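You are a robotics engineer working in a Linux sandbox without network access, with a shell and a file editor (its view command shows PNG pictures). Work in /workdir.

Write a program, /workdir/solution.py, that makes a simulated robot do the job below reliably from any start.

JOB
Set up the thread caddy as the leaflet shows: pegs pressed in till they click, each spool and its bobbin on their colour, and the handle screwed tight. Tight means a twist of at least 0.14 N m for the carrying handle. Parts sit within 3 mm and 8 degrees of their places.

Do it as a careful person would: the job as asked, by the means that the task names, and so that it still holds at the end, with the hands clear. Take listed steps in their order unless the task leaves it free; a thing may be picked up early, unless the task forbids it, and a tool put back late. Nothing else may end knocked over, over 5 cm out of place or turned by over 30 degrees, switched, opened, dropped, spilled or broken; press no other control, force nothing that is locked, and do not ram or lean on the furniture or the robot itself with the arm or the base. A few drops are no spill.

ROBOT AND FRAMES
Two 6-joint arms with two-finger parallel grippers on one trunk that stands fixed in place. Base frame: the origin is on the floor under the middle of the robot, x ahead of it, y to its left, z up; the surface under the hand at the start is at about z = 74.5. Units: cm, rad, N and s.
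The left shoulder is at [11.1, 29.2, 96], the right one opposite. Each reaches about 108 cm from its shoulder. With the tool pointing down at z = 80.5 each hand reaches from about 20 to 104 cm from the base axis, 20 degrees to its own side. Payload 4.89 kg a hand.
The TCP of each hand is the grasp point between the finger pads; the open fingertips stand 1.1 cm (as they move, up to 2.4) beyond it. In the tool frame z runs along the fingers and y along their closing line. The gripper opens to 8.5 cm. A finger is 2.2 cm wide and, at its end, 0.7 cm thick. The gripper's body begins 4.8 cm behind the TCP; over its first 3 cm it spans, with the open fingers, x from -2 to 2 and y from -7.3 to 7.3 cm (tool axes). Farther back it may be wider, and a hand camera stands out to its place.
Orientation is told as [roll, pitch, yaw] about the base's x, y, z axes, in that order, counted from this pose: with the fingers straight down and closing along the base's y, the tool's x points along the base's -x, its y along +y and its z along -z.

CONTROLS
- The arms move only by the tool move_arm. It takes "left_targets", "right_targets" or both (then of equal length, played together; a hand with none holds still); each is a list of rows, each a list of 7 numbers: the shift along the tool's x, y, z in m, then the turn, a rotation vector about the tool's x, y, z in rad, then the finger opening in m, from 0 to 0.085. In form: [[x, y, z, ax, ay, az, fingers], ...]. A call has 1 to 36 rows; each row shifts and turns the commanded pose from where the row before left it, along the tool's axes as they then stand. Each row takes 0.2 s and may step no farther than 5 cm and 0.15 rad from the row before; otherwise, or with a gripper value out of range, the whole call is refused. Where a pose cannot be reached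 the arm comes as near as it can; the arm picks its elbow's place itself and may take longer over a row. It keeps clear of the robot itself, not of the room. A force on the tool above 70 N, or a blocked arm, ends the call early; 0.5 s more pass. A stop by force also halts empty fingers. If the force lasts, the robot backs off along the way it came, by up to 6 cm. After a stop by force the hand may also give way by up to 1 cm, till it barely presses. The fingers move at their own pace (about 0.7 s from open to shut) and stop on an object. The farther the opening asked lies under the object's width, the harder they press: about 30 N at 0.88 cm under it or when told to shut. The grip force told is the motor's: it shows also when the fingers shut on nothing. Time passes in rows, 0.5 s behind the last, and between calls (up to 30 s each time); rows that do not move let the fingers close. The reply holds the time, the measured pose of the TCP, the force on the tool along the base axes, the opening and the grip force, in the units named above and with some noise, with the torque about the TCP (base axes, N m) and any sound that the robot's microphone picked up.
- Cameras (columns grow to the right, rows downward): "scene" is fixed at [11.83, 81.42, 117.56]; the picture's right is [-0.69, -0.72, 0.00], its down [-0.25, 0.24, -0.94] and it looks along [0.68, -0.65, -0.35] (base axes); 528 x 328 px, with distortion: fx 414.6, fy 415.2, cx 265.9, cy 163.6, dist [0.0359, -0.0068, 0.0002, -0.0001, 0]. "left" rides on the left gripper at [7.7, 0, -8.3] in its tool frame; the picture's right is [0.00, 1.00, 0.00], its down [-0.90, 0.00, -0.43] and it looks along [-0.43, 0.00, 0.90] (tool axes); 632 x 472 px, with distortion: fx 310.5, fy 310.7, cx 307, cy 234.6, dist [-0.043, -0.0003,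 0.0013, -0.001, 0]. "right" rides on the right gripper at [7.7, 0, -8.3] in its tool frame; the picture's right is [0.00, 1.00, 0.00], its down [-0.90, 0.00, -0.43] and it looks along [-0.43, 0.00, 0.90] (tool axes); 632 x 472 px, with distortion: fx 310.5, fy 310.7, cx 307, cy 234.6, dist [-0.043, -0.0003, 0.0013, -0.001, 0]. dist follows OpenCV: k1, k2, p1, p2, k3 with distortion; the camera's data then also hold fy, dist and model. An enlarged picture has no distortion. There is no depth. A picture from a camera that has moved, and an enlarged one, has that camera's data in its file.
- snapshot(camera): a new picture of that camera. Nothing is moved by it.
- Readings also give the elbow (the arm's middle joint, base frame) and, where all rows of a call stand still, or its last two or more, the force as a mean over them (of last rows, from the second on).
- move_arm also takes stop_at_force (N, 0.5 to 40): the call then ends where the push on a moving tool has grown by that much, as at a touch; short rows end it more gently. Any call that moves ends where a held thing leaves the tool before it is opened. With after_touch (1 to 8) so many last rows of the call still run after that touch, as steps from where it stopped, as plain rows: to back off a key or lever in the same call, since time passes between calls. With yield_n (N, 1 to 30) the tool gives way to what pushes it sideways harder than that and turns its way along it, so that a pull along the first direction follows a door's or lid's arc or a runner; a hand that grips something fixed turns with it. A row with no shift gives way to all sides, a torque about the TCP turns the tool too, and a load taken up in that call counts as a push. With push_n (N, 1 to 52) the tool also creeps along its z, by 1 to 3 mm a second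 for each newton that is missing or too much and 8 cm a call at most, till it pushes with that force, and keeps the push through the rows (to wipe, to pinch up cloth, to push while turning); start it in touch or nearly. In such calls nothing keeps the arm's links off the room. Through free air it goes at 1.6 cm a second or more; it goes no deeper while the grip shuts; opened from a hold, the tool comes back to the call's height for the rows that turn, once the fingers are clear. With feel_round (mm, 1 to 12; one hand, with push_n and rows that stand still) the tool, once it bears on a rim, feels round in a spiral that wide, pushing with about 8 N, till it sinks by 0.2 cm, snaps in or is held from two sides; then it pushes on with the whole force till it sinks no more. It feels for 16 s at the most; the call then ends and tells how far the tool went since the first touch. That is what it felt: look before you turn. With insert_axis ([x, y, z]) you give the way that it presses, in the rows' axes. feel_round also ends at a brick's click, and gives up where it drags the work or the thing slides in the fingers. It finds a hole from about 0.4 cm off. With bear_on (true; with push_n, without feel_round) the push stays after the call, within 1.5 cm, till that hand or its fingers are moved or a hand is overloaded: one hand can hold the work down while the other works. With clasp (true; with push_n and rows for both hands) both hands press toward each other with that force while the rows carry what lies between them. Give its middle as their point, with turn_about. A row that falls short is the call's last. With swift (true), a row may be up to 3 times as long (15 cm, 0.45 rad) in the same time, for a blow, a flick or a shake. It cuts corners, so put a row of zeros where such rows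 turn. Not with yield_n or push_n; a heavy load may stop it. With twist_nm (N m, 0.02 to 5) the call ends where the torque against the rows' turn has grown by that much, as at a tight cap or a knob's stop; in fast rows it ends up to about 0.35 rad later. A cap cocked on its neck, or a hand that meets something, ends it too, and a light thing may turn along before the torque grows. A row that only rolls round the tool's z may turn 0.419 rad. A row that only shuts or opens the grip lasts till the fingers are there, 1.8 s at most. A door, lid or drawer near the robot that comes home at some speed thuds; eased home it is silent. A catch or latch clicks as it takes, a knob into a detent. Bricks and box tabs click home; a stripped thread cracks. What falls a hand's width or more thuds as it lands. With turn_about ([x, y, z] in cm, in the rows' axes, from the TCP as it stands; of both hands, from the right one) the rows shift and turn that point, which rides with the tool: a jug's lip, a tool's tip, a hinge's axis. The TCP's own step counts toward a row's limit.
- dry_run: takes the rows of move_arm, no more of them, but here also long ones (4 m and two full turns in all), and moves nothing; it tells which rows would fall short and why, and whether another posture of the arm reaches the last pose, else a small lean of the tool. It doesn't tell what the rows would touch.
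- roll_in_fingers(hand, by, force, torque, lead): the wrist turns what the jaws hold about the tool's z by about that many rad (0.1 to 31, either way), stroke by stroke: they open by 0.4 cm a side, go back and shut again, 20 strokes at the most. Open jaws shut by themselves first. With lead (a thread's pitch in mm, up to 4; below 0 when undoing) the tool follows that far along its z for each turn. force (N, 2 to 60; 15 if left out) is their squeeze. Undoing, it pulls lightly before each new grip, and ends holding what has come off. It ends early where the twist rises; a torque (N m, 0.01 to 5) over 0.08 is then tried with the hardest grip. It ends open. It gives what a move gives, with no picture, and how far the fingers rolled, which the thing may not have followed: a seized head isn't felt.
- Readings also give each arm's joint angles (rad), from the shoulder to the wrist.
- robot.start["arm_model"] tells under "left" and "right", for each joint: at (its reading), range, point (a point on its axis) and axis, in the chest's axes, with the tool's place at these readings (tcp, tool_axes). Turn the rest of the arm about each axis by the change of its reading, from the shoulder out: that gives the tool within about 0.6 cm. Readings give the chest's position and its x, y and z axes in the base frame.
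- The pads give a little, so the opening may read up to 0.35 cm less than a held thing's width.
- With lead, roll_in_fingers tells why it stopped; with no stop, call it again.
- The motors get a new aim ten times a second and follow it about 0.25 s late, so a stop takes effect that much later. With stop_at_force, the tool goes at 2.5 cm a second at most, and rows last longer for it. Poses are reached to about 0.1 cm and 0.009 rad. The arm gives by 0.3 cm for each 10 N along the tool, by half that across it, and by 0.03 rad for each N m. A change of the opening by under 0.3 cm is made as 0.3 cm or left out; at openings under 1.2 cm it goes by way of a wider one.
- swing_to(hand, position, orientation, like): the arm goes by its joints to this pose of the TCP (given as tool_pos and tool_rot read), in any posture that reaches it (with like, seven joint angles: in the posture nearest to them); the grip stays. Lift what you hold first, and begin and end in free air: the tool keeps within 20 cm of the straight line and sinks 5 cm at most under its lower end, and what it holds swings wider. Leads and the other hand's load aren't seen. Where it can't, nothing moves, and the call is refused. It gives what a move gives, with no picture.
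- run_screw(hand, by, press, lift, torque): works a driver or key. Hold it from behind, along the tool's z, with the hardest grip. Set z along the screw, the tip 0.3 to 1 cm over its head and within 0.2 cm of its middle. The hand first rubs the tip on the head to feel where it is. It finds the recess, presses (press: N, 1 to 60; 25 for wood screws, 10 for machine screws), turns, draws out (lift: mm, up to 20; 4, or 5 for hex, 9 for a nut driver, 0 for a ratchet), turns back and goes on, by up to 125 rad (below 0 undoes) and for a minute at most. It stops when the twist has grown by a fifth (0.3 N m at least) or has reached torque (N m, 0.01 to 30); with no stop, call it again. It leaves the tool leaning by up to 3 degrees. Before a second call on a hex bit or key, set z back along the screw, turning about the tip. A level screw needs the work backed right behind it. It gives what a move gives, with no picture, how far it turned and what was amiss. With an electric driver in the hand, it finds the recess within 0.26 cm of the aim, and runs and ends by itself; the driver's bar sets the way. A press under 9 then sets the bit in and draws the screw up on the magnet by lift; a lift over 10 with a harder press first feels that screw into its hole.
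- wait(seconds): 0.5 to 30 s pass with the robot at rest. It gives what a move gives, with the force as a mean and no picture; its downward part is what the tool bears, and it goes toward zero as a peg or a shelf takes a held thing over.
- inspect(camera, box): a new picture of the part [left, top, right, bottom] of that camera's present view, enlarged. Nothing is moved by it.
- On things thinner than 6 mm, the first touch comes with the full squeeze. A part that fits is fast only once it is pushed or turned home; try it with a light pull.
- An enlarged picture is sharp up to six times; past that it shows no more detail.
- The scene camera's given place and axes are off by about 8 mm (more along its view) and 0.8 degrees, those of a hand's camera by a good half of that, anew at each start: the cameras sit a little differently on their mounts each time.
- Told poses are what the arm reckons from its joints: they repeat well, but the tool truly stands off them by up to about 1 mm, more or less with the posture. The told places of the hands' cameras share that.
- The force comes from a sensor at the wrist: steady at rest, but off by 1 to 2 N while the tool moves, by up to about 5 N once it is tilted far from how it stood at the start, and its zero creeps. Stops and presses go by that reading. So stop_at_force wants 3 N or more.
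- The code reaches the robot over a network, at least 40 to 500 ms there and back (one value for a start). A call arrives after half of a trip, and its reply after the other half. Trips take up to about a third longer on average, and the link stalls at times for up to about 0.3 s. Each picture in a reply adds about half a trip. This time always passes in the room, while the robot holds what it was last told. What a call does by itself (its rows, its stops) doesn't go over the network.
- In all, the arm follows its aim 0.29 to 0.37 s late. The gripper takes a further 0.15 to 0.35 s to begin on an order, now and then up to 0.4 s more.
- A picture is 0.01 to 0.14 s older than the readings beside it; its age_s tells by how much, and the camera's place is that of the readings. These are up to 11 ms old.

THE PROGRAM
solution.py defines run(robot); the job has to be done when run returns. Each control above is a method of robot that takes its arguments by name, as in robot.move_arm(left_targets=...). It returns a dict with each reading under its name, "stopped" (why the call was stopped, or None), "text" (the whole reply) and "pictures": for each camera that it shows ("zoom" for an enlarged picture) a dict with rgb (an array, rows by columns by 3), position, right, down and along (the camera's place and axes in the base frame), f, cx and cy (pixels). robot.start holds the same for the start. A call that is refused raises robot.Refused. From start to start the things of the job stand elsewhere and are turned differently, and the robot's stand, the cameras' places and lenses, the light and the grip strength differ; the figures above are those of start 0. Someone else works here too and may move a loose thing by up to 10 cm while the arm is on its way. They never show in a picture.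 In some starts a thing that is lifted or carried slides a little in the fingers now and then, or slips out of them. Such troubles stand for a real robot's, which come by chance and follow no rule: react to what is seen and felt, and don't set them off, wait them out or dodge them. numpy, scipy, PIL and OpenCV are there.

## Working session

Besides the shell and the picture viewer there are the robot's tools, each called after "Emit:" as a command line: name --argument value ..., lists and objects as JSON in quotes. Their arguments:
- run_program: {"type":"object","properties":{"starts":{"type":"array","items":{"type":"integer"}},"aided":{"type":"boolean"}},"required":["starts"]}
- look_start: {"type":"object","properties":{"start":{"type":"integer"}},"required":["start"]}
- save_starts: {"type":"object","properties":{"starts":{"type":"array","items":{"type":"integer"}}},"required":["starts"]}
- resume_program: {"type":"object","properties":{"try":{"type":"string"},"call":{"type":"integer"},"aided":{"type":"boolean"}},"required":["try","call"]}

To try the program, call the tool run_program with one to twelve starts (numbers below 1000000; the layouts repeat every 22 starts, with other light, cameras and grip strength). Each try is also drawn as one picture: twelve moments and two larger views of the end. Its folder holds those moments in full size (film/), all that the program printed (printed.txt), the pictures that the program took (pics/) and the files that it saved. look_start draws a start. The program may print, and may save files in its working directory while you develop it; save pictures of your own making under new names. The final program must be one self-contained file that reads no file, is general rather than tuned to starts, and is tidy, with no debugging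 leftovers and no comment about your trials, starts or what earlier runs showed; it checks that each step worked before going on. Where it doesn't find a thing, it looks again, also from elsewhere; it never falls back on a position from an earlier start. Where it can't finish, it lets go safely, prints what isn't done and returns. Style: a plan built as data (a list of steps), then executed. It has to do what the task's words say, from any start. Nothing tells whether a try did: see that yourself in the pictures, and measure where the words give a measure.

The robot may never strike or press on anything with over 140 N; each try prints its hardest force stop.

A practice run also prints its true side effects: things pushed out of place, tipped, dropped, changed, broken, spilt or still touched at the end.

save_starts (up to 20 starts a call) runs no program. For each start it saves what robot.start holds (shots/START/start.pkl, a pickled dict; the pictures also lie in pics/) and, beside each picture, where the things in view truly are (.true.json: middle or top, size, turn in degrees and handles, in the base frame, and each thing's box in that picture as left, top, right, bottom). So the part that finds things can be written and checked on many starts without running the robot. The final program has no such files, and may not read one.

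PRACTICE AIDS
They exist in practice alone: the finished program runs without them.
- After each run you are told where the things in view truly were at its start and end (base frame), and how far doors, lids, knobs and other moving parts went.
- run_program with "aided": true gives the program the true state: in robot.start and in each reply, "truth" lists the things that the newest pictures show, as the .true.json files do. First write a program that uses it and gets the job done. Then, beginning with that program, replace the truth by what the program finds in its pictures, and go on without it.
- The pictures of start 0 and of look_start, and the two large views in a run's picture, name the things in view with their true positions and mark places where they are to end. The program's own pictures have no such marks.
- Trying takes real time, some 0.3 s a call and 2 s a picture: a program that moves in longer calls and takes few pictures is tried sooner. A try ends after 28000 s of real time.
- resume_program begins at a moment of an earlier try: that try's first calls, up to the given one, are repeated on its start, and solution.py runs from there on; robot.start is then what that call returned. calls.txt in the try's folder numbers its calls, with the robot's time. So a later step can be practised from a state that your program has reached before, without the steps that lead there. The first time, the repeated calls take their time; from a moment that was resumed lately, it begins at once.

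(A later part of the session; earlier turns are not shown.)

```bash
cd /workdir && cat src/d_finding.py src/d_ground.py src/d_parts.py
```

```text
# ---------------------------------------------------------------- finding the caddy

def patches(view, mask, height, least):
    """The middle pixels, places and areas of a mask's patches, taken to lie at this height. The largest come first."""
    _, _, stats, centres = cv2.connectedComponentsWithStats(mask.astype(np.uint8))
    if len(centres) < 2:
        return []
    places = view.on_level(centres[1:], height)
    sides = [view.on_level(centres[1:] + step, height) - places for step in np.eye(2)]
    areas = stats[1:, cv2.CC_STAT_AREA] * np.linalg.norm(np.cross(*sides), axis=1)
    return [(centres[1 + i], places[i], areas[i]) for i in np.argsort(-areas) if areas[i] >= least]


def spot_caddy(view):
    """The caddy as the row of coloured discs in this view places it, or None."""
    discs = [(HOLES[colour], place) for colour in COLOURS if colour != "yellow"
             for _, place, area in patches(view, view.likeness(colour) > 0.3, MAT_Z + RISER, 8.5) if area < 16]
    best = None
    for (hole_a, a), (hole_b, b) in itertools.combinations(discs, 2):
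        if abs(np.linalg.norm(a - b) - (hole_a - hole_b)[1]) > 0.9 or hole_a[1] == hole_b[1]:
            continue
        axes = turn(np.arctan2(b[0] - a[0], a[1] - b[1]) * Z)
        caddy = Body(CADDY, (a + b - axes @ (hole_a + hole_b)) / 2, axes)
        if sum(np.linalg.norm(caddy.to_base(hole) - place) < 0.6 for hole, place in discs) >= 3:
            caddy, support = fit(caddy, [view], [], (1, 1, 1, 0.02, 0.02, 0.1), (0.6, 0.4, 0.3, 0.2, 0.15, 0.1), step=0.4)
            if support > (best[0] if best else 0.35):
                best = support, caddy


def solve_mount(sightings):
    """How the camera sits on its mount, and where the caddy stands, from (view, caddy as it shows there)."""
    marks = np.array([HOLES["red"], HOLES["purple"], BIG_RING, SMALL_RING])
    first = sightings[0][1]
    caddy = Body(CADDY, np.r_[first.place[:2], MAT_Z], turn(first.yaw * Z))
    rows, offsets = [np.diag([0.04] * 3 + [3.0] * 3 + [1e-4] * 3)], [np.zeros(9)]
    for view, seen in sightings:
        for true, shown in zip(caddy.to_base(marks), seen.to_base(marks)):
            turning = np.cross(view.told_axes.T, shown - view.told_eye).T
            rows.append(np.c_[view.told_axes, turning, -X, -Y, -np.cross(Z, true - caddy.place)])
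            offsets.append(true - shown)
    rows, offsets = np.concatenate(rows), np.concatenate(offsets)
    solution = np.linalg.lstsq(rows, offsets, rcond=None)[0]
    error = np.sqrt(np.mean((rows @ solution - offsets)[9:] ** 2))
    return solution[:6], caddy.moved(np.r_[solution[6:8], 0], turn(solution[8] * Z), caddy.place), error


# ---------------------------------------------------------------- the table

class Relief:
    """Heights over the table on a grid that lies square to the mat. The limits are the mat's corners."""

    CELL = 0.15
    LOW, HIGH = np.array([-42.0, -72.0]), np.array([32.0, 72.0])

    def __init__(self, frame, heights=None, limits=None):
        self.frame, self.limits = frame, limits
        self.xs, self.ys = (np.arange(low, high, self.CELL) for low, high in zip(self.LOW, self.HIGH))
        self.heights = np.full((len(self.xs), len(self.ys)), TABLE_Z, np.float32) if heights is None else heights
        self._widened = [self.heights]

    def cells(self, points):
        index = np.rint((self.frame.to_local(points)[..., :2] - self.LOW) / self.CELL).astype(int)
        return np.clip(index[..., 0], 0, len(self.xs) - 1), np.clip(index[..., 1], 0, len(self.ys) - 1)

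    def grid(self, height):
        return self.frame.to_base(np.stack(np.meshgrid(self.xs, self.ys, [height - MAT_Z], indexing="ij"), -1)[:, :, 0])

    def plus(self, bodies):
        heights = self.heights.copy()
        for body in bodies:
            points = body.points(0.1)
            np.maximum.at(heights, self.cells(points), points[:, 2])
        return Relief(self.frame, heights, self.limits)

    def cleared(self, body):
        """The relief without whatever will be inside a part that is put there."""
        points = body.points(0.1)
        outline = cv2.convexHull(np.stack(self.cells(points)[::-1], 1).astype(np.int32))
        inside = cv2.fillConvexPoly(np.zeros(self.heights.shape, np.uint8), outline, 1) > 0
        return Relief(self.frame, np.where(inside, np.minimum(self.heights, np.float32(points[:, 2].min())), self.heights),
                      self.limits)

    def widened(self, cells):
        """The heights with everything grown sideways by so many cells."""
        while len(self._widened) <= cells:
            kernel = cv2.MORPH_CROSS if len(self._widened) % 2 else cv2.MORPH_RECT
            self._widened.append(cv2.dilate(self._widened[-1], cv2.getStructuringElement(kernel, (3, 3))))
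        return self._widened[cells]

    def depth(self, points, margin=0.0):
        """How far the points would have to rise to be above all that is within the margin of them."""
        return float((self.widened(round(margin / self.CELL))[self.cells(points)] - points[:, 2]).max())

    def room(self, points):
        """How many cells of sideways room the points have on a way straight down to where they are, up to 8."""
        cells, levels = self.cells(points), points[:, 2] - 0.06
        for margin in (8, 6, 4, 3, 2, 1):
            if (self.widened(margin)[cells] < levels).all():
                return margin
        return 0

    def rested(self, body):
        return body.moved(self.depth(body.points()) * Z)

    def under(self, view, pixel, lift):
        """The first point on a pixel's ray that is no more than the lift above the surface."""
        levels = lift + np.arange(MAT_Z + 4, TABLE_Z - 0.2, -0.1)
        points = view.on_level(np.tile(pixel, (len(levels), 1)), levels)
        return points[np.argmax(self.heights[self.cells(points)] + lift >= points[:, 2])]


def mosaic(relief, views, paints, height):
    """How well the views show each paint at each cell, at best; below zero where none frames the cell."""
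    points = relief.grid(height)
    best = np.full((len(paints),) + points.shape[:2], -1.0)
    for view in views:
        pixels = view.project(points)
        framed = ((pixels > 2) & (pixels < view.size - 3)).all(-1)
        for layer, paint in zip(best, paints):
            layer[framed] = np.maximum(layer[framed], sample(view.likeness(paint), pixels[framed]))
    return best


def map_ground(caddy, views):
    """The table with its mat and with the clutter round it, taken to be as high as it could well be."""
    relief = Relief(caddy)
    xs, ys = np.meshgrid(relief.xs, relief.ys, indexing="ij")
    wood, grey = mosaic(relief, views, ("wood", "grey"), MAT_Z)
    seen, grey = wood >= 0, grey > 0.5
    bare = (wood > 0.3) & ~grey
    limits = []
    for axis, line in enumerate((relief.xs, relief.ys)):
        for side, end in ((-1, CADDY.low[axis]), (1, CADDY.high[axis])):
            border = sum(np.roll(grey, side * k, axis) & np.roll(bare, -side * 2 * k, axis) & ~grey for k in (1, 3))
            limits.append(line[np.argmax(border.sum(1 - axis) * (side * (line - end) > 1))])
    front, back, right, left = limits
    mat = (xs > front) & (xs < back) & (ys > right) & (ys < left)
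    near_mat = cv2.dilate(mat.astype(np.uint8), square(7)) > 0
    clutter = (~near_mat & ~bare & (xs > front) & (seen | (xs > back))).astype(np.uint8)
    cv2.drawContours(clutter, cv2.findContours(clutter, cv2.RETR_EXTERNAL, cv2.CHAIN_APPROX_SIMPLE)[0], -1, 1, -1)
    clutter = cv2.morphologyEx(clutter, cv2.MORPH_OPEN, cv2.getStructuringElement(cv2.MORPH_ELLIPSE, (39, 39)))
    heap = np.minimum(1.5 + 1.6 * relief.CELL * cv2.distanceTransform(clutter, cv2.DIST_L2, 5), 13)
    slope = np.minimum(1.75 * (xs - back), 28)
    relief.heights[mat] = MAT_Z
    relief.heights[clutter > 0] = MAT_Z + np.maximum(heap, slope)[clutter > 0]
    relief.limits = np.array([[front, right], [back, left]])
    return relief


# ---------------------------------------------------------------- finding the parts

# How far a fit may shift a part along x, y and z and turn it about them.
STANDING = (0.4, 0.4, 0.005, 0.001, 0.001, 0.001)
RESTING = (0.4, 0.4, 0.005, 0.2, 0.2, 0.2)
LOOSE = (0.4, 0.4, 0.4, 0.2, 0.2, 0.2)
# Evidence that ends a search, and the least that counts as a sighting.
SURE, SEEN = 0.66, 0.5


def framing(views, body):
    return [view for view in views if view.frames(body.points(0.5)).mean() > 0.6]


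def evidence(body, views, others):
    """How well the pictures bear a body out where it is, give or take their small errors, from 0 to 1."""
    counts = [len(seen_edges(body, view, others, 0.2)[0]) for view in views]
    supports = [fit(body, [view], others, [0.05] * 3 + [1e-4] * 3, (0.12, 0.05))[1] for view in views]
    paints = paint_match(body, views, others)
    return float(np.sqrt(np.dot(counts, supports) / max(sum(counts), 1) * paints.prod() ** (1 / len(paints))))


def clashes(body, others):
    """Whether a part would lie largely inside one of the others."""
    core = body.middle + 0.7 * (body.points() - body.middle)
    return any(other.shape.contains(other.to_local(core)).mean() > 0.25 for other in others)


def can_lie_there(body, others, ground):
    """Whether a part would neither float nor be sunk in something."""
    points = body.points()
    heights = points[:, 2] - ground.heights[ground.cells(points)]
    borne = ground.depth(points, 0.3) > -0.7 or any(
        other.shape.contains(other.to_local(points - 0.7 * Z)).any() for other in others)
    return borne and np.median(heights) > -0.5 and not clashes(body, others)


def narrowing(widest):
    """The reaches of a fit that starts this wide."""
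    return tuple(np.geomspace(widest, 0.05, int(np.log(widest / 0.05) / 0.4) + 1))


def refine(body, views, others, ground):
    """Fits a part to the pictures; one that proves to stand level is set squarely on what is under it."""
    reaches = narrowing(min(0.075 * body.shape.size, 2 * body.shape.radius))
    body, _ = fit(body, views, others, LOOSE, reaches)
    rays = unit(np.array([body.middle - view.eye for view in views]))
    if (rays @ rays.T).min() > np.cos(0.2) and ground.heights[ground.cells(body.middle)] < MAT_Z + 1:
        for _ in range(2):
            body = body.moved(rays[0] / min(rays[0, 2], -0.3) * ground.depth(body.points()))
        body, _ = fit(body, views, others, RESTING, reaches[-3:])
    standing = abs(body.axis[2]) > np.cos(0.075)
    if standing or abs(body.axis[2]) < 0.075:
        level = body.moved(np.zeros(3), swing(body.axis, np.sign(body.axis[2]) * Z)) if standing else body
        under = np.median(ground.heights[ground.cells(level.points())]) - level.points()[:, 2].min()
        if abs(under) < 0.3:
            body = level.moved(under * Z)
            return fit(body, views, others, STANDING, reaches[-3:])[0]
    return body


def attitudes(kind):
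    """The ways that a part may lie: standing first, then all the others."""
    shape, others = kind.shape, [] if kind.reversible else [turn(np.pi * X)]
    for tilt in (0.3, 0.6, np.pi / 2) if shape.height < 3 * shape.radius else (np.pi / 2,):
        sweep = np.pi if kind.reversible and tilt > 1 else 2 * np.pi
        yaws = sweep * spread(sweep * np.sin(tilt) * max(shape.height / 2, shape.radius), 0.75, 6)
        others += [turn(yaw * Z) @ turn(tilt * Y) for yaw in yaws]
    return [np.eye(3)], others


def unexplained(view, bodies):
    """A mask of the pixels that none of these parts covers."""
    mask = np.zeros(view.rgb.shape[:2], np.uint8)
    for body in bodies:
        points = body.points(0.25)
        if view.frames(points, -50).any():
            outline = cv2.convexHull(np.rint(view.project(points)).astype(np.int32))
            cv2.fillConvexPoly(mask, outline, 1)
            cv2.polylines(mask, [outline], True, 1, int(0.4 / view.pixel_size(body.middle)) + 1)
    return mask == 0


def leads(kind, colour, views, known, ground):
    """Patches of a part's paint that no known part explains, as (view, pixel), the most promising first."""
    found = []
    for view in views:
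        mask = (view.likeness(colour or kind.paint) > 0.4) & unexplained(view, known) & view.of_interest
        mask = cv2.morphologyEx(mask.astype(np.uint8), cv2.MORPH_OPEN, square(2))
        for pixel, _, area in patches(view, mask, MAT_Z, kind.patch / 20)[:30]:
            place = ground.under(view, pixel, 0.3)
            level = ground.widened(2)[ground.cells(place)] - MAT_Z
            if area < 5 * kind.patch and level < 6 and ground.frame.to_local(place)[0] > ground.limits[0, 0] - 5:
                cut_off = not view.frames(place, kind.shape.size / 3 / view.pixel_size(place))
                found.append((abs(np.log(area / kind.patch)) + 2 * (level > 1) + cut_off, place, view, pixel))
    kept = []
    for lead in sorted(found, key=lambda lead: lead[0]):
        if sum(np.linalg.norm((lead[1] - other[1])[:2]) < 3 for other in kept) < 2:
            kept.append(lead)
    return [lead[2:] for lead in kept]


def triangulate(body, view, views, others):
    """Moves and tips a body, in the ways that one view can't tell apart, till it agrees with all the views."""
    ray = unit(body.middle - view.eye)
    depths = np.arange(-6, 1 + body.middle[2] - TABLE_Z, 0.12)
    tips = 0.15 * np.arange(-4, 5) if body.shape.height > 6 * body.shape.radius else [0]
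    tipped = [body.moved(np.zeros(3), turn(tip * unit(np.cross(ray, body.axis)))) for tip in tips]
    return max((slide(way, views, others, np.outer(depths, ray)) for way in tipped), key=lambda found: found[1])[0]


def judged(kind, body, views, others, ground):
    """A part fitted to the pictures, and the evidence for it."""
    body = refine(body, views, others, ground)
    likely = 1 if (abs(body.axis[2]) if kind.reversible else body.axis[2]) > 0.99 else 0.9
    return body, likely * evidence(body, views, others) * can_lie_there(body, others, ground)


def find_part(kind, colour, views, fixed, known, ground):
    """The likeliest place of a part in these views and the evidence for it. The known parts are ruled out."""
    shape, others = kind.shape, list(fixed) + list(known)
    patches_seen = leads(kind, colour, views, known, ground)
    standing, lying = attitudes(kind)
    best = None, 0.0
    for ways, tried in ((standing, patches_seen[:8]), (lying, patches_seen[:2]), (lying, patches_seen[2:10])):
        guesses = []
        for (view, pixel), axes in itertools.product(tried, ways):
            body = Body(shape, np.zeros(3), axes, colour)
            body = body.moved(ground.under(view, pixel, np.ptp(body.points()[:, 2]) / 2) - body.middle)
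            guesses.append((*slide(body, [view], [], disc(min(0.5 + 0.3 * shape.size, 2.5), 0.14)), view))
        guesses = [guess for guess in sorted(guesses, key=lambda guess: -guess[1])[:20] if not clashes(guess[0], known)]
        for body, _, view in guesses[:5]:
            seeing = framing(views, body) or [view]
            if any(np.linalg.norm(other.eye - view.eye) > 5 for other in seeing):
                body = triangulate(body, view, seeing, others)
            best = max(best, judged(kind, body, seeing, others, ground), key=lambda found: found[1])
            if best[1] > SURE + 0.1:
                break
        if best[1] > SURE:
            break
    return best


def find_near(body, views, others, ground, radius=0.6):
    """A part that should be about where this body is, and the evidence for it."""
    seeing = framing(views, body)
    if not seeing:
        return body, 0.0
    body = refine(slide(body, seeing, others, disc(radius, 0.1))[0], seeing, others, ground)
    return body, evidence(body, seeing, others)


def find_held(body, view, others, jaws, slack):
    """A held part, which may have slid down by up to the slack, and how well the picture bears it out.

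    Between the jaws only the edges that run across the way of a slide tell of it: the others pass for the fingers'.
    """
    in_the_open = unexplained(view, [jaws]).astype(np.float32)

    def scores(guess, shifts=np.zeros((1, 3))):
        points, directions = seen_edges(guess, view, others, 0.1)
        if len(points) < 8:
            return np.full(len(shifts), -np.inf)
        along, down = (unit(view.project(points + 0.01 * way) - view.project(points)) for way in (directions, Z))
        telling = np.abs((along * down).sum(1)) < 0.8
        counts = np.maximum(sample(in_the_open, view.project(points + shifts[:, None])), telling)
        return ((edge_match(view, points, directions, shifts, 0.05) - 0.3) * counts).sum(1) / max(telling.sum(), 8)

    steady = fit(body, [view], others, (0.08, 0.05, 0.04, 0.006, 0.012, 0.001), narrowing(0.2), jaws.axes)
    centred = body.moved((steady[0].middle - body.middle) @ jaws.axes[:, 1] * jaws.axes[:, 1])
    drops = np.outer(np.arange(-1.0, slack, 0.03), -Z)
    likeliest = centred.moved(drops[scores(centred, drops).argmax()])
    slid = fit(likeliest, [view], others, (0.15, 0.05, 0.2, 0.006, 0.03, 0.001), narrowing(0.2), jaws.axes)
    return slid if scores(slid[0])[0] > scores(steady[0])[0] + 0.1 else steady


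def find_caddy_near(caddy, views, others):
    """The caddy, which should be about where it was but may have been moved, and how well the pictures bear it out."""
    def fitted(guess):
        return fit(guess, views, others, (0.15, 0.15, 0.001, 1e-4, 1e-4, 0.003), narrowing(0.3), step=0.25)

    best = fitted(caddy)
    for radius, widest in ((2.5, 0.15), (11, 0.5)):
        if best[1] < 0.55:
            guesses = [slide(caddy.moved(np.zeros(3), turn(yaw * Z)), views, [], disc(radius, 0.1 + radius / 40), 0.15)
                       for yaw in np.arange(-widest, widest + 0.01, 0.03)]
            guess = max(guesses, key=lambda found: found[1])[0]
            guess, _ = fit(guess, views, [], (0.4, 0.4, 0.001, 1e-4, 1e-4, 0.03), narrowing(0.5), step=0.25)
            best = max(best, fitted(guess), key=lambda found: found[1])
    return best


def find_rack(caddy, views, ground):
    """The pegs' rack: a bar of wood on the mat beside the caddy. None if there is none."""
    wood = mosaic(ground, views, ("wood",), MAT_Z + RACK.high[2] - 0.3)[0] > 0.5
    open_mat = cv2.erode((np.abs(ground.plus([caddy]).widened(1) - MAT_Z) < 0.1).astype(np.uint8), square(19))
    mask = cv2.morphologyEx(open_mat * wood, cv2.MORPH_OPEN, square(9))
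    best = None, 0.3
    for outline in cv2.findContours(mask, cv2.RETR_EXTERNAL, cv2.CHAIN_APPROX_NONE)[0]:
        centre, sides, degrees = cv2.minAreaRect(outline)
        if max(sides) * ground.CELL < 15:
            continue
        place = ground.frame.to_base(np.r_[ground.LOW + ground.CELL * np.array(centre[::-1]), 0])
        yaw = ground.frame.yaw - np.radians(degrees) + (np.pi / 2 if sides[0] < sides[1] else 0)
        for off in np.arange(-0.15, 0.16, 0.03):
            rack = Body(RACK, place, turn((yaw + off) * Z))
            seeing = [view for view in views if view.frames(rack.points(0.5)).mean() > 0.3]
            best = max(best, slide(rack, seeing, [], disc(3, 0.25), 0.15), key=lambda found: found[1])
    return best[0] and fit(best[0], views, [], (0.3, 0.3, 0.01, 1e-4, 1e-4, 0.03), step=0.3)[0]
```

```bash
cd /workdir && cat src/e_arm.py src/f_scene.py
```

```text
# ---------------------------------------------------------------- arms

TOOL_DOWN = np.diag([-1.0, 1.0, -1.0])
CAMERA_PLACE = np.array([7.7, 0, -8.3])
WIDE_OPEN = 8.5
LOWER_BALL = unit(Box((-1, 1), (-1, 1), (-1, 0.01)).surface(0.25)[0])


@dataclass
class Pose:
    place: np.ndarray
    axes: np.ndarray

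    def shifted(self, shift):
        return Pose(self.place + shift, self.axes)

    @property
    def yaw(self):
        return float(np.arctan2(-self.axes[0, 1], self.axes[1, 1]))


def tool_axes(yaw, lean):
    """The tool with a level closing line. A positive lean points the fingers away from the camera's side."""
    return turn(yaw * Z) @ turn(-lean * Y) @ TOOL_DOWN


def fingertip(gap):
    """How far the fingertips stand beyond the TCP at this opening."""
    return float(np.sqrt(5.75 ** 2 - (gap / 2 - 0.55) ** 2) - 3.3)


def hand_shape(gap):
    return _hand_shape(round(float(gap) * 20) / 20)


def _hand_shape(gap):
    half, tip = gap / 2, fingertip(gap)
    blocks = [Box((-2, 2), (-3, 3), (-8.5, -4.8)), Box((-5.4, 3.6), (-3.6, 3.6), (-14, -8)),
              Box((3.6, 9.7), (-1.4, 1.4), (-12, -9.3)), Box((6.9, 9.5), (-1.4, 1.4), (-9.3, -8.4))]
    for side in (-1, 1):
        def finger(width, inner, outer, back, front):
            blocks.append(Box((-width, width), (side * inner, side * outer), (tip - back, tip - front)))
        finger(1.1, half, half + 0.75, 3.75, 0)
        finger(0.9, half + 0.7, half + 1.4, 4.2, 0.65)
        finger(2.0, half, half + 1.4, 6, 3.9)
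        for k in range(3):
            finger(1.4, half, np.interp(k, (-0.7, 2), (half + 3.2, 7.3)), 11 if k == 2 else 5.4 + 1.3 * k, 4.1 + 1.3 * k)
    return Shape(*blocks)


class Arm:
    """One arm: its readings, its reach, its camera and its plain moves."""

    def __init__(self, robot, side):
        self.robot, self.side = robot, side
        self.sign = 1 if side == "left" else -1
        self.mount, self.white = np.zeros(6), np.ones(3)
        model = robot.start["arm_model"][side]
        points, axes = np.array(model["point"]), np.array(model["axis"])
        self.root = points[0] + robot.start["chest position"]
        self.span = sum(np.linalg.norm(np.cross(points[b] - points[a], axes[1])) for a, b in ((1, 3), (3, 4)))
        self.sideways = (model["tcp"] - points[0]) @ axes[1]
        self.wrist_link = abs((points[6] - points[5]) @ axes[5])
        self.tool_length = abs((model["tcp"] - points[5]) @ axes[6])
        self.camera = View(robot.start["pictures"][side])
        self.read(robot.start)
        self.camera_axes = self.pose.axes.T @ self.camera.told_axes
        self.opening, self.load, self.load_gap = WIDE_OPEN, None, 0.0
        self.park = Pose(np.array([42, 52 * self.sign, 110.0]), TOOL_DOWN)

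    def read(self, reply):
        tilt = Rotation.from_euler("xyz", reply[f"{self.side}_tool_rot"]).as_matrix()
        self.pose = Pose(np.array(reply[f"{self.side}_tool_pos"], float), tilt @ TOOL_DOWN)
        self.gap = reply[f"{self.side}_finger_gap"]
        self.force = np.array(reply[f"{self.side}_ft_force"], float)
        self.moment = np.array(reply[f"{self.side}_moment"], float)
        return reply

    def posture(self, pose):
        """For a pose: the spare reach, the wrist's roll and side bend, the arm's heading and its two wrist joints."""
        tool = pose.axes[:, 2]
        wrist = pose.place - self.tool_length * tool
        out = wrist - self.root
        heading = np.arctan2(out[1], out[0]) - np.arcsin(np.clip(self.sideways / np.hypot(*out[:2]), -1, 1))
        across = np.array([-np.sin(heading), np.cos(heading), 0])
        link = unit(np.cross(tool, across))
        inner = wrist - self.wrist_link * link
        spare = self.span - np.linalg.norm(np.cross(inner - self.root, across))
        roll = np.arctan2(np.cross(pose.axes[:, 0], -link) @ tool, pose.axes[:, 0] @ -link)
        return spare, roll, np.arcsin(abs(tool @ across)), heading, (wrist, inner, inner - self.sideways * across)

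    def reaches(self, pose, spare=1.5):
        left, roll, bend, _, _ = self.posture(pose)
        return spare < left < 55 and abs(roll) < 2.9 and bend < 1.2 and self.sign * pose.place[1] > -35

    def drawn_in(self, pose):
        """The pose, brought toward the shoulder as far as is needed to reach it."""
        for _ in range(4):
            short = 1.0 - self.posture(pose)[0]
            if short > 0:
                pose = pose.shifted((short + 0.1) * unit((self.root - pose.place + self.tool_length * pose.axes[:, 2]) * [1, 1, 0]))
        return pose

    def bulk(self, pose, gap):
        """Points on the hand and round the joints of the wrist."""
        joints = (pose.place - 18 * pose.axes[:, 2], *self.posture(pose)[4])
        return np.concatenate([self.hand(pose, gap).points(0.35)]
                              + [joint + radius * LOWER_BALL for joint, radius in zip(joints, (5.5, 6.5, 6.5, 6.5))])

    def between(self, a, b, pace, swivel=0.14):
        """Poses from a to b along a straight line, turning the way that the wrist's range allows."""
        (_, roll_a, _, heading_a, _), (_, roll_b, _, heading_b, _) = self.posture(a), self.posture(b)
        allowed = roll_b - roll_a + heading_b - heading_a
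        yaw = allowed + wrapped(b.yaw - a.yaw - allowed)
        rest = Rotation.from_matrix(turn(-yaw * Z) @ b.axes @ a.axes.T).as_rotvec()
        count = int(np.ceil(max(np.linalg.norm(b.place - a.place) / pace,
                                np.linalg.norm(rest + yaw * Z) / swivel, 1e-3)))
        return [Pose(a.place + t * (b.place - a.place), turn(t * yaw * Z) @ turn(t * rest) @ a.axes)
                for t in np.arange(1, count + 1) / count]

    def play(self, rows, **options):
        rows = [[float(x) for x in row] + [self.opening / 100] for row in rows]
        reply = self.read(self.robot.move_arm(**{f"{self.side}_targets": rows}, **options))
        if self.load and self.gap < self.load_gap - 0.35:
            self.load = None
            raise Lost("it has slipped out of the fingers")
        return reply

    def move(self, *goals, pace=4.0, **options):
        """Passes through the goals in straight lines. Gives the last reply, which tells of any stop."""
        path = [self.pose]
        for goal in goals:
            path += self.between(path[-1], goal, pace)
        rows = [np.r_[(b.place - a.place) @ a.axes / 100, Rotation.from_matrix(a.axes.T @ b.axes).as_rotvec()]
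                for a, b in zip(path, path[1:])]
        for first in range(0, len(rows), 36):
            reply = self.play(rows[first:first + 36], **options)
            if reply["stopped"]:
                break
        return reply

    def set_fingers(self, opening):
        self.opening = float(np.clip(opening, 0, WIDE_OPEN))
        return self.play([np.zeros(6)] * 3)

    def hand(self, pose=None, gap=None):
        pose = pose or self.pose
        return Body(hand_shape(self.gap if gap is None else gap), pose.place, pose.axes)

    def jaws(self):
        """The fingers and the space between them."""
        half = self.gap / 2 + 0.7
        return Body(Shape(Box((-1, 1), (-half, half), (-4.8, fingertip(self.gap) - 0.2))), self.pose.place, self.pose.axes)

    def take(self, body):
        """Notes that the hand holds this body."""
        self.load = replace(body, place=(body.place - self.pose.place) @ self.pose.axes, axes=self.pose.axes.T @ body.axes)
        self.load_gap = self.gap

    def held(self, pose=None):
        pose = pose or self.pose
        return replace(self.load, place=pose.place + pose.axes @ self.load.place, axes=pose.axes @ self.load.axes)

    def slack(self):
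        """How far the load could slide down and still hang in the fingers."""
        return float(np.clip(self.held().points(0.5)[:, 2].max() - self.hand().points(0.35)[:, 2].min(), 0.5, 5.5))

    def pose_to_put(self, target):
        """The nearest pose that has the load where the target is."""
        axes = swing(self.held().axis, target.axis) @ self.pose.axes
        return Pose(target.place - axes @ self.load.place, axes)

    def camera_at(self, pose, gap=None):
        """What the camera's view would be at this pose, without a picture."""
        view = copy.copy(self.camera)
        view.told_eye, view.told_axes = pose.place + pose.axes @ CAMERA_PLACE, pose.axes @ self.camera_axes
        view.blockers = [self.hand(pose, gap)]
        view.remount(self.mount)
        return view

    def picture(self, target=None, width=None):
        """A new picture: the whole view, or an enlarged one that is so wide at the target."""
        if target is None:
            taken = self.robot.snapshot(camera=self.side)["pictures"][self.side]
        else:
            camera = self.camera_at(self.pose)
            half = np.minimum(width / camera.pixel_size(target), camera.size[0]) * camera.size / camera.size[0] / 2
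            centre = np.clip(camera.project(target), half, camera.size - half)
            box = [int(round(x)) for x in np.r_[centre - half, centre + half]]
            taken = self.robot.inspect(camera=self.side, box=box)["pictures"]["zoom"]
        return View(taken, self.mount, [self.hand()], self.white)

    def aimed_at(self, target, yaw, slant, distance, above_axis=0.1):
        """The pose from which the camera sees the target at this slant from straight down."""
        axes = tool_axes(yaw, slant + above_axis - angle_between(self.camera_axes[:, 2], Z))
        eye = target - distance * (turn(yaw * Z) @ [np.sin(slant), 0, -np.cos(slant)])
        return Pose(eye - axes @ CAMERA_PLACE, axes)


# ---------------------------------------------------------------- what is known of the table

@dataclass(frozen=True, eq=False)
class Step:
    """One part to put in: its seat in the caddy's frame, how it is made fast, and how proud it stands till then."""

    kind: Kind
    colour: str
    seat: np.ndarray
    finish: str = ""
    proud: float = 0.0

    @property
    def name(self):
        return f"peg of the {self.colour} hole" if self.kind.name == "peg" else f"{self.colour} {self.kind.name}".strip()

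    @property
    def thread(self):
        return self.colour if self.kind.paint == "thread" else ""


class Scene:
    """The ground, the caddy, the rack, the loose parts as last seen, and the steps that are done."""

    def __init__(self, steps, caddy):
        self.steps, self.caddy = steps, caddy
        self.ground = self.rack = self._footing = None
        self.loose, self.done = {}, []

    def seated(self, step, proud=0.0, caddy=None):
        caddy = caddy or self.caddy
        return Body(step.kind.shape, caddy.to_base(step.seat + proud * Z), caddy.axes, step.thread)

    def on_seat(self, step, body):
        """How high a part stands over its seat if it is upright and in line with it, else None."""
        body = head_up(body) if step.kind.reversible else body
        off = body.place - self.seated(step).place
        if np.hypot(*off[:2]) < 0.3 and body.axis[2] > np.cos(0.13) and -0.3 < off[2] < max(step.kind.entry - 0.5, step.proud + 0.3):
            return float(off[2])
        return None

    def is_home(self, step, body):
        height = self.on_seat(step, body)
        return height is not None and height < max(0.25, 0.75 * step.proud)

    def fixtures(self):
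        return [self.caddy] + [self.rack] * (self.rack is not None)

    def parts(self, but=None):
        return ([self.seated(step) for step in self.done if step is not but]
                + [body for step, body in self.loose.items() if step is not but])

    def bodies(self, but=None):
        return self.fixtures() + self.parts(but)

    def footing(self):
        """The relief of all that a part may rest on."""
        key = [np.round(np.r_[body.place * 4, body.yaw * 60]).tolist() for body in self.fixtures()]
        if self._footing is None or self._footing[0] != key:
            self._footing = key, self.ground.plus(self.fixtures())
        return self._footing[1]

    def relief(self, but=None):
        return self.footing().plus(self.parts(but))

    def expected(self, step):
        """Where to look first for a part: where it was, on its seat, and for a peg in the rack."""
        places = [self.loose[step]] if step in self.loose else []
        places += [self.seated(step, proud) for proud in {0.0, step.proud} if self.ground and step in self.loose]
        if step.kind.name == "peg" and self.rack:
            holes = sorted(self.rack.to_base(RACK_HOLES), key=lambda hole: -self.caddy.to_local(hole)[1])
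            places += [Body(PEG, hole) for hole in holes]
        return places

    def read(self, views):
        """Finds the loose parts in pictures of the whole table. Gives the steps whose parts don't show."""
        found = {}
        wanted = [step for kind in KINDS.values() for step in self.steps if step.kind is kind and step not in self.done]

        def known():
            return [self.seated(step) for step in self.done] + list(found.values())

        for step in wanted:
            for guess in self.expected(step):
                others = self.fixtures() + known()
                body, sureness = find_near(guess, views, others, self.footing(), 1.2)
                if sureness > SURE - 0.1 and not clashes(body, known()):
                    found[step] = body
                    break
        for step in wanted:
            if step not in found:
                body, sureness = find_part(step.kind, step.thread, views, self.fixtures(), known(), self.footing())
                if sureness > SEEN:
                    found[step] = body
        self.loose = found
        return [step for step in wanted if step not in found]
```

```bash
cd /workdir && cat src/g_planning.py src/z_plan.py
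```

```text
# ---------------------------------------------------------------- planning a part's way

# A plan's cost grows with the tool's tilt, with a poor grip and with too little room (in cells of the relief).
ROOM_COSTS = {8: 0, 6: 0.1, 4: 0.4, 3: 0.9, 2: 2, 1: 5, 0: np.inf}
PICK_MARGINS, PUT_MARGINS = ((2.7, 0), (1.5, 0), (0.9, 0)), ((1.4, 0), (0.7, 0.4))
STEEPEST, SEAT_WEIGHT, DETOUR, COSTLIEST = 1.1, 3, 2.0, 16
RISE = 7.5


@dataclass(eq=False)
class Hold:
    """The tool's pose in the frame of the part that it holds."""

    place: np.ndarray
    axes: np.ndarray
    lean: float
    grip: Grip
    cost: float

    def on(self, body):
        return Pose(body.to_base(self.place), body.axes @ self.axes)


@dataclass
class Reach:
    """A part as a hand meets it, with the opening that the fingers have beside it."""

    cost: float
    body: Body = None
    opening: float = 0.0


@dataclass
class Transfer:
    arm: Arm
    hold: Hold
    pick: Reach
    put: Reach
    cost: float
    to_seat: bool = False


@functools.lru_cache(maxsize=None)
def holds(kind):
    """All the ways to hold a part."""
    found = []
    for grip in kind.grips:
        offsets = sorted({side * offset for offset in grip.offsets for side in (-1, 1)})
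        for lean, offset in itertools.product([np.pi / 2] if grip.endwise else np.pi / 20 * np.arange(-20, 20), offsets):
            axes = tool_axes(0, lean) @ turn(np.pi / 2 * grip.endwise * Z)
            place = grip.height * Z + axes @ [offset, 0, grip.reach - fingertip(grip.width)]
            points = (kind.shape.surface(0.25)[0] - place) @ axes
            if abs(offset * np.cos(lean)) < 0.8 and not hand_shape(grip.width + 0.5).contains(points - 0.5 * Z).any():
                found.append(Hold(place, axes, lean, grip, grip.cost + abs(offset)))
    return found


def turns_true(hold):
    """Whether a hold has the handle by its knob and in line with the tool."""
    return hold.lean == 0 and abs(hold.place[0]) < 0.1 and hold.grip.width > 3


def tilt_of(direction):
    return angle_between(direction, Z)


def tilt_cost(tilt):
    return 1.5 * tilt + 2 * tilt ** 2 if tilt < STEEPEST else np.inf


def turned_over(body):
    return body.moved(np.zeros(3), turn(np.pi * body.axes[:, 1]), body.to_base([0, 0, body.shape.height / 2]))


def head_up(body):
    return turned_over(body) if body.axis[2] < 0 else body


def squared(body, yaw):
    """The same round part with its y axis level; if it stands upright, at this yaw."""
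    heading = np.arctan2(body.axis[1], body.axis[0]) if abs(body.axis[2]) < 0.999 else yaw
    frame = turn(heading * Z) @ turn(tilt_of(body.axis) * Y)
    return replace(body, axes=swing(frame[:, 2], body.axis) @ frame)


def spun(body, count=24):
    return [replace(body, axes=body.axes @ turn(2 * np.pi * k / count * Z)) for k in range(count)]


def swivelled(body):
    """A part that is to be put down, at each yaw that it may have."""
    if body.axis[2] > 0.99:
        return spun(body)
    return [turned.moved(np.zeros(3), turn(np.pi * k / 6 * Z)) for turned in spun(body, 2) for k in range(12)]


def best_reach(arm, hold, bodies, around, limit, with_part=None, weight=1):
    """The cheapest way for this hold to meet one of the bodies, coming straight down, or None.

    The relief around is all but the part itself; a part that is to be picked up is in the second relief too.
    """
    options = []
    for body in bodies:
        pose = hold.on(body)
        cost = weight * tilt_cost(tilt_of(-pose.axes[:, 2]))
        if cost < limit and arm.reaches(pose) and arm.reaches(pose.shifted(RISE * Z), 1.0):
            spare, roll = arm.posture(pose)[:2]
            options.append((cost + 0.05 * roll ** 2 + 0.1 * max(5 - spare, 0), body, pose))
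    best = Reach(limit)
    for cost, body, pose in sorted(options, key=lambda option: option[0]):
        if cost >= best.cost:
            break
        shut = ROOM_COSTS[around.room(arm.bulk(pose, hold.grip.width))]
        width = hold.grip.width if with_part or hold.grip.endwise else 2 * body.shape.radius
        for margin, penalty in PICK_MARGINS if with_part else PUT_MARGINS:
            if cost + shut + penalty < best.cost:
                opening = min(width + margin, WIDE_OPEN)
                opened = ROOM_COSTS[(with_part or around).room(arm.bulk(pose, opening))]
                if cost + max(shut, opened) + penalty < best.cost:
                    best = Reach(cost + max(shut, opened) + penalty, body, opening)
    return best if best.body else None


class Picks:
    """The ways in which the arms can take a part that lies there, worked out as they are asked for."""

    def __init__(self, kind, body, around):
        self.kind, self.around, self.with_part = kind, around, around.plus([body])
        ends = [body, turned_over(body)] if kind.reversible else [body]
        self.ends = [spun(squared(end, around.frame.yaw)) for end in ends]
        self._reaches = {}

    def reach(self, arm, hold, end):
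        key = arm, hold, end
        if key not in self._reaches:
            self._reaches[key] = best_reach(arm, hold, self.ends[end], self.around, COSTLIEST, self.with_part)
        return self._reaches[key]

    def transfer(self, arms, target, limit, step=None):
        """The cheapest way to bring the part to the target, which with a step is that step's seat; or None."""
        weight = SEAT_WEIGHT if step else 1
        options = []
        for hold, (end, bodies) in itertools.product(holds(self.kind), enumerate(self.ends)):
            if step and (hold.grip.endwise or step.finish == "screw" and not turns_true(hold)):
                continue
            taking, giving = (tilt_cost(abs(abs(hold.lean) - tilt_of(body.axis))) for body in (bodies[0], target))
            options.append((hold.cost + taking + weight * giving, weight * giving, hold, end))
        around, targets, best = self.around.cleared(target), swivelled(target), None
        for least, giving, hold, end in sorted(options, key=lambda option: option[0]):
            for arm in arms:
                pick = least < limit and self.reach(arm, hold, end)
                if pick and hold.cost + pick.cost + giving < limit:
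                    put = best_reach(arm, hold, targets, around, limit - hold.cost - pick.cost, weight=weight)
                    if put:
                        best = Transfer(arm, hold, pick, put, hold.cost + pick.cost + put.cost, bool(step))
                        limit = best.cost - 0.05
        return best


def free_spots(relief, near, count):
    """Places on the mat with much room round them, not far from the given points."""
    free = (np.abs(relief.heights - MAT_Z) < 0.05).astype(np.uint8)
    room = cv2.distanceTransform(free, cv2.DIST_L2, 5)[::7, ::7].ravel() * relief.CELL
    places = relief.grid(MAT_Z)[::7, ::7].reshape(-1, 3)
    scores = np.minimum(room, 8) - 0.06 * sum(np.linalg.norm((places - point)[:, :2], axis=1) for point in near)
    spots = []
    for index in np.argsort(-scores):
        if room[index] > 3.5 and all(np.linalg.norm(places[index] - spot) > 7 for spot in spots):
            spots.append(places[index])
            if len(spots) == count:
                break
    return spots


def laid_down(kind, spot, relief):
    """A part lying on its side at a spot."""
    ways = [Body(kind.shape, np.zeros(3), turn(tilt * Y)) for tilt in np.pi / 2 + 0.01 * np.arange(-10, 11)]
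    body = min(ways, key=lambda way: way.middle[2] - way.points()[:, 2].min())
    return relief.rested(body.moved(spot - body.middle))


def plan_transfer(scene, step, arms, all_arms):
    """The next move of a step's part: to its seat, or else to a spot from where that is easier. None if there is none."""
    kind, body, seat = step.kind, scene.loose[step], scene.seated(step, step.proud)
    around = scene.relief(but=step)
    picks = Picks(kind, body, around)
    best = picks.transfer(arms, seat, COSTLIEST, step)
    limit = best.cost if best else 2 * COSTLIEST
    spots = free_spots(around, [seat.place, body.middle], 6) if limit > DETOUR + 0.5 else []
    for spot in spots if kind.name != "peg" else []:
        standing = Body(kind.shape, spot, scene.caddy.axes, step.thread)
        first = picks.transfer(arms, standing, min(limit - DETOUR, COSTLIEST))
        second = first and Picks(kind, standing, around).transfer(all_arms, seat, limit - DETOUR - first.cost, step)
        if second:
            best, limit = first, first.cost + DETOUR + second.cost - 0.5
    for spot in spots if limit > COSTLIEST and body.axis[2] < 0.9 else []:
        first = picks.transfer(arms, laid_down(kind, spot, around), COSTLIEST)
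        if first and first.cost + DETOUR + 7 < limit:
            return first
    return best


def viewpoints(arm, body, others, relief):
    """Two poses from which the camera sees a body well, from different sides."""
    heading = arm.posture(Pose(body.middle, TOOL_DOWN))[3]
    points, options = thinned(body.points(0.5), 40), []
    for swivel, slant in itertools.product(0.45 * np.arange(-5, 6), (0.3, 0.55, 0.8)):
        for distance in (20, 25, 31):
            pose = arm.aimed_at(body.middle, heading + swivel, slant, distance)
            if arm.reaches(pose, 2) and relief.depth(arm.bulk(pose, arm.opening), 1.2) < -1.5:
                view = arm.camera_at(pose)
                cost = 3 * hidden(points, view.eye, others).mean() + 0.06 * swivel ** 2 + abs(slant - 0.55) + 0.04 * distance
                options.append((cost, view.eye - body.middle, pose))
                break
    if len(options) < 2:
        raise Trouble("no place to look from")
    pair = min(itertools.combinations(options, 2),
               key=lambda two: two[0][0] + two[1][0] + 3 * max(0.7 - angle_between(two[0][1], two[1][1]), 0))
    return sorted((option[2] for option in pair), key=lambda pose: np.linalg.norm(pose.axes - arm.pose.axes))


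# ---------------------------------------------------------------- the leaflet's steps

PLAN = (
    [Step(KINDS["peg"], colour, hole - KINDS["peg"].entry * Z, "press", 0.49) for colour, hole in HOLES.items()]
    + [Step(KINDS["spool"], colour, hole) for colour, hole in HOLES.items()]
    + [Step(KINDS["bobbin"], colour, hole + SPOOL.height * Z) for colour, hole in HOLES.items()]
    + [Step(KINDS["pincushion"], "", BIG_RING), Step(KINDS["thimble"], "", POST),
       Step(KINDS["tape measure"], "", SMALL_RING), Step(KINDS["handle"], "", STUD, "screw", 0.5)]
)


def run(robot):
    worker = Worker(robot, PLAN)
    try:
        worker.prepare()
        for rounds_left in (2, 1, 0):
            for step in worker.undone():
                worker.do(step)
            if rounds_left:
                worker.review()
            if not worker.undone():
                break
    except (Trouble, robot.Refused) as trouble:
        print(f"Stopping: {trouble}.")
    try:
        worker.park()
    except (Trouble, robot.Refused) as trouble:
        print(f"The hand could not be parked: {trouble}.")
    undone = [step.name for step in worker.undone()]
    print(f"Not done: {', '.join(undone)}." if undone else "The caddy is set up.")
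```

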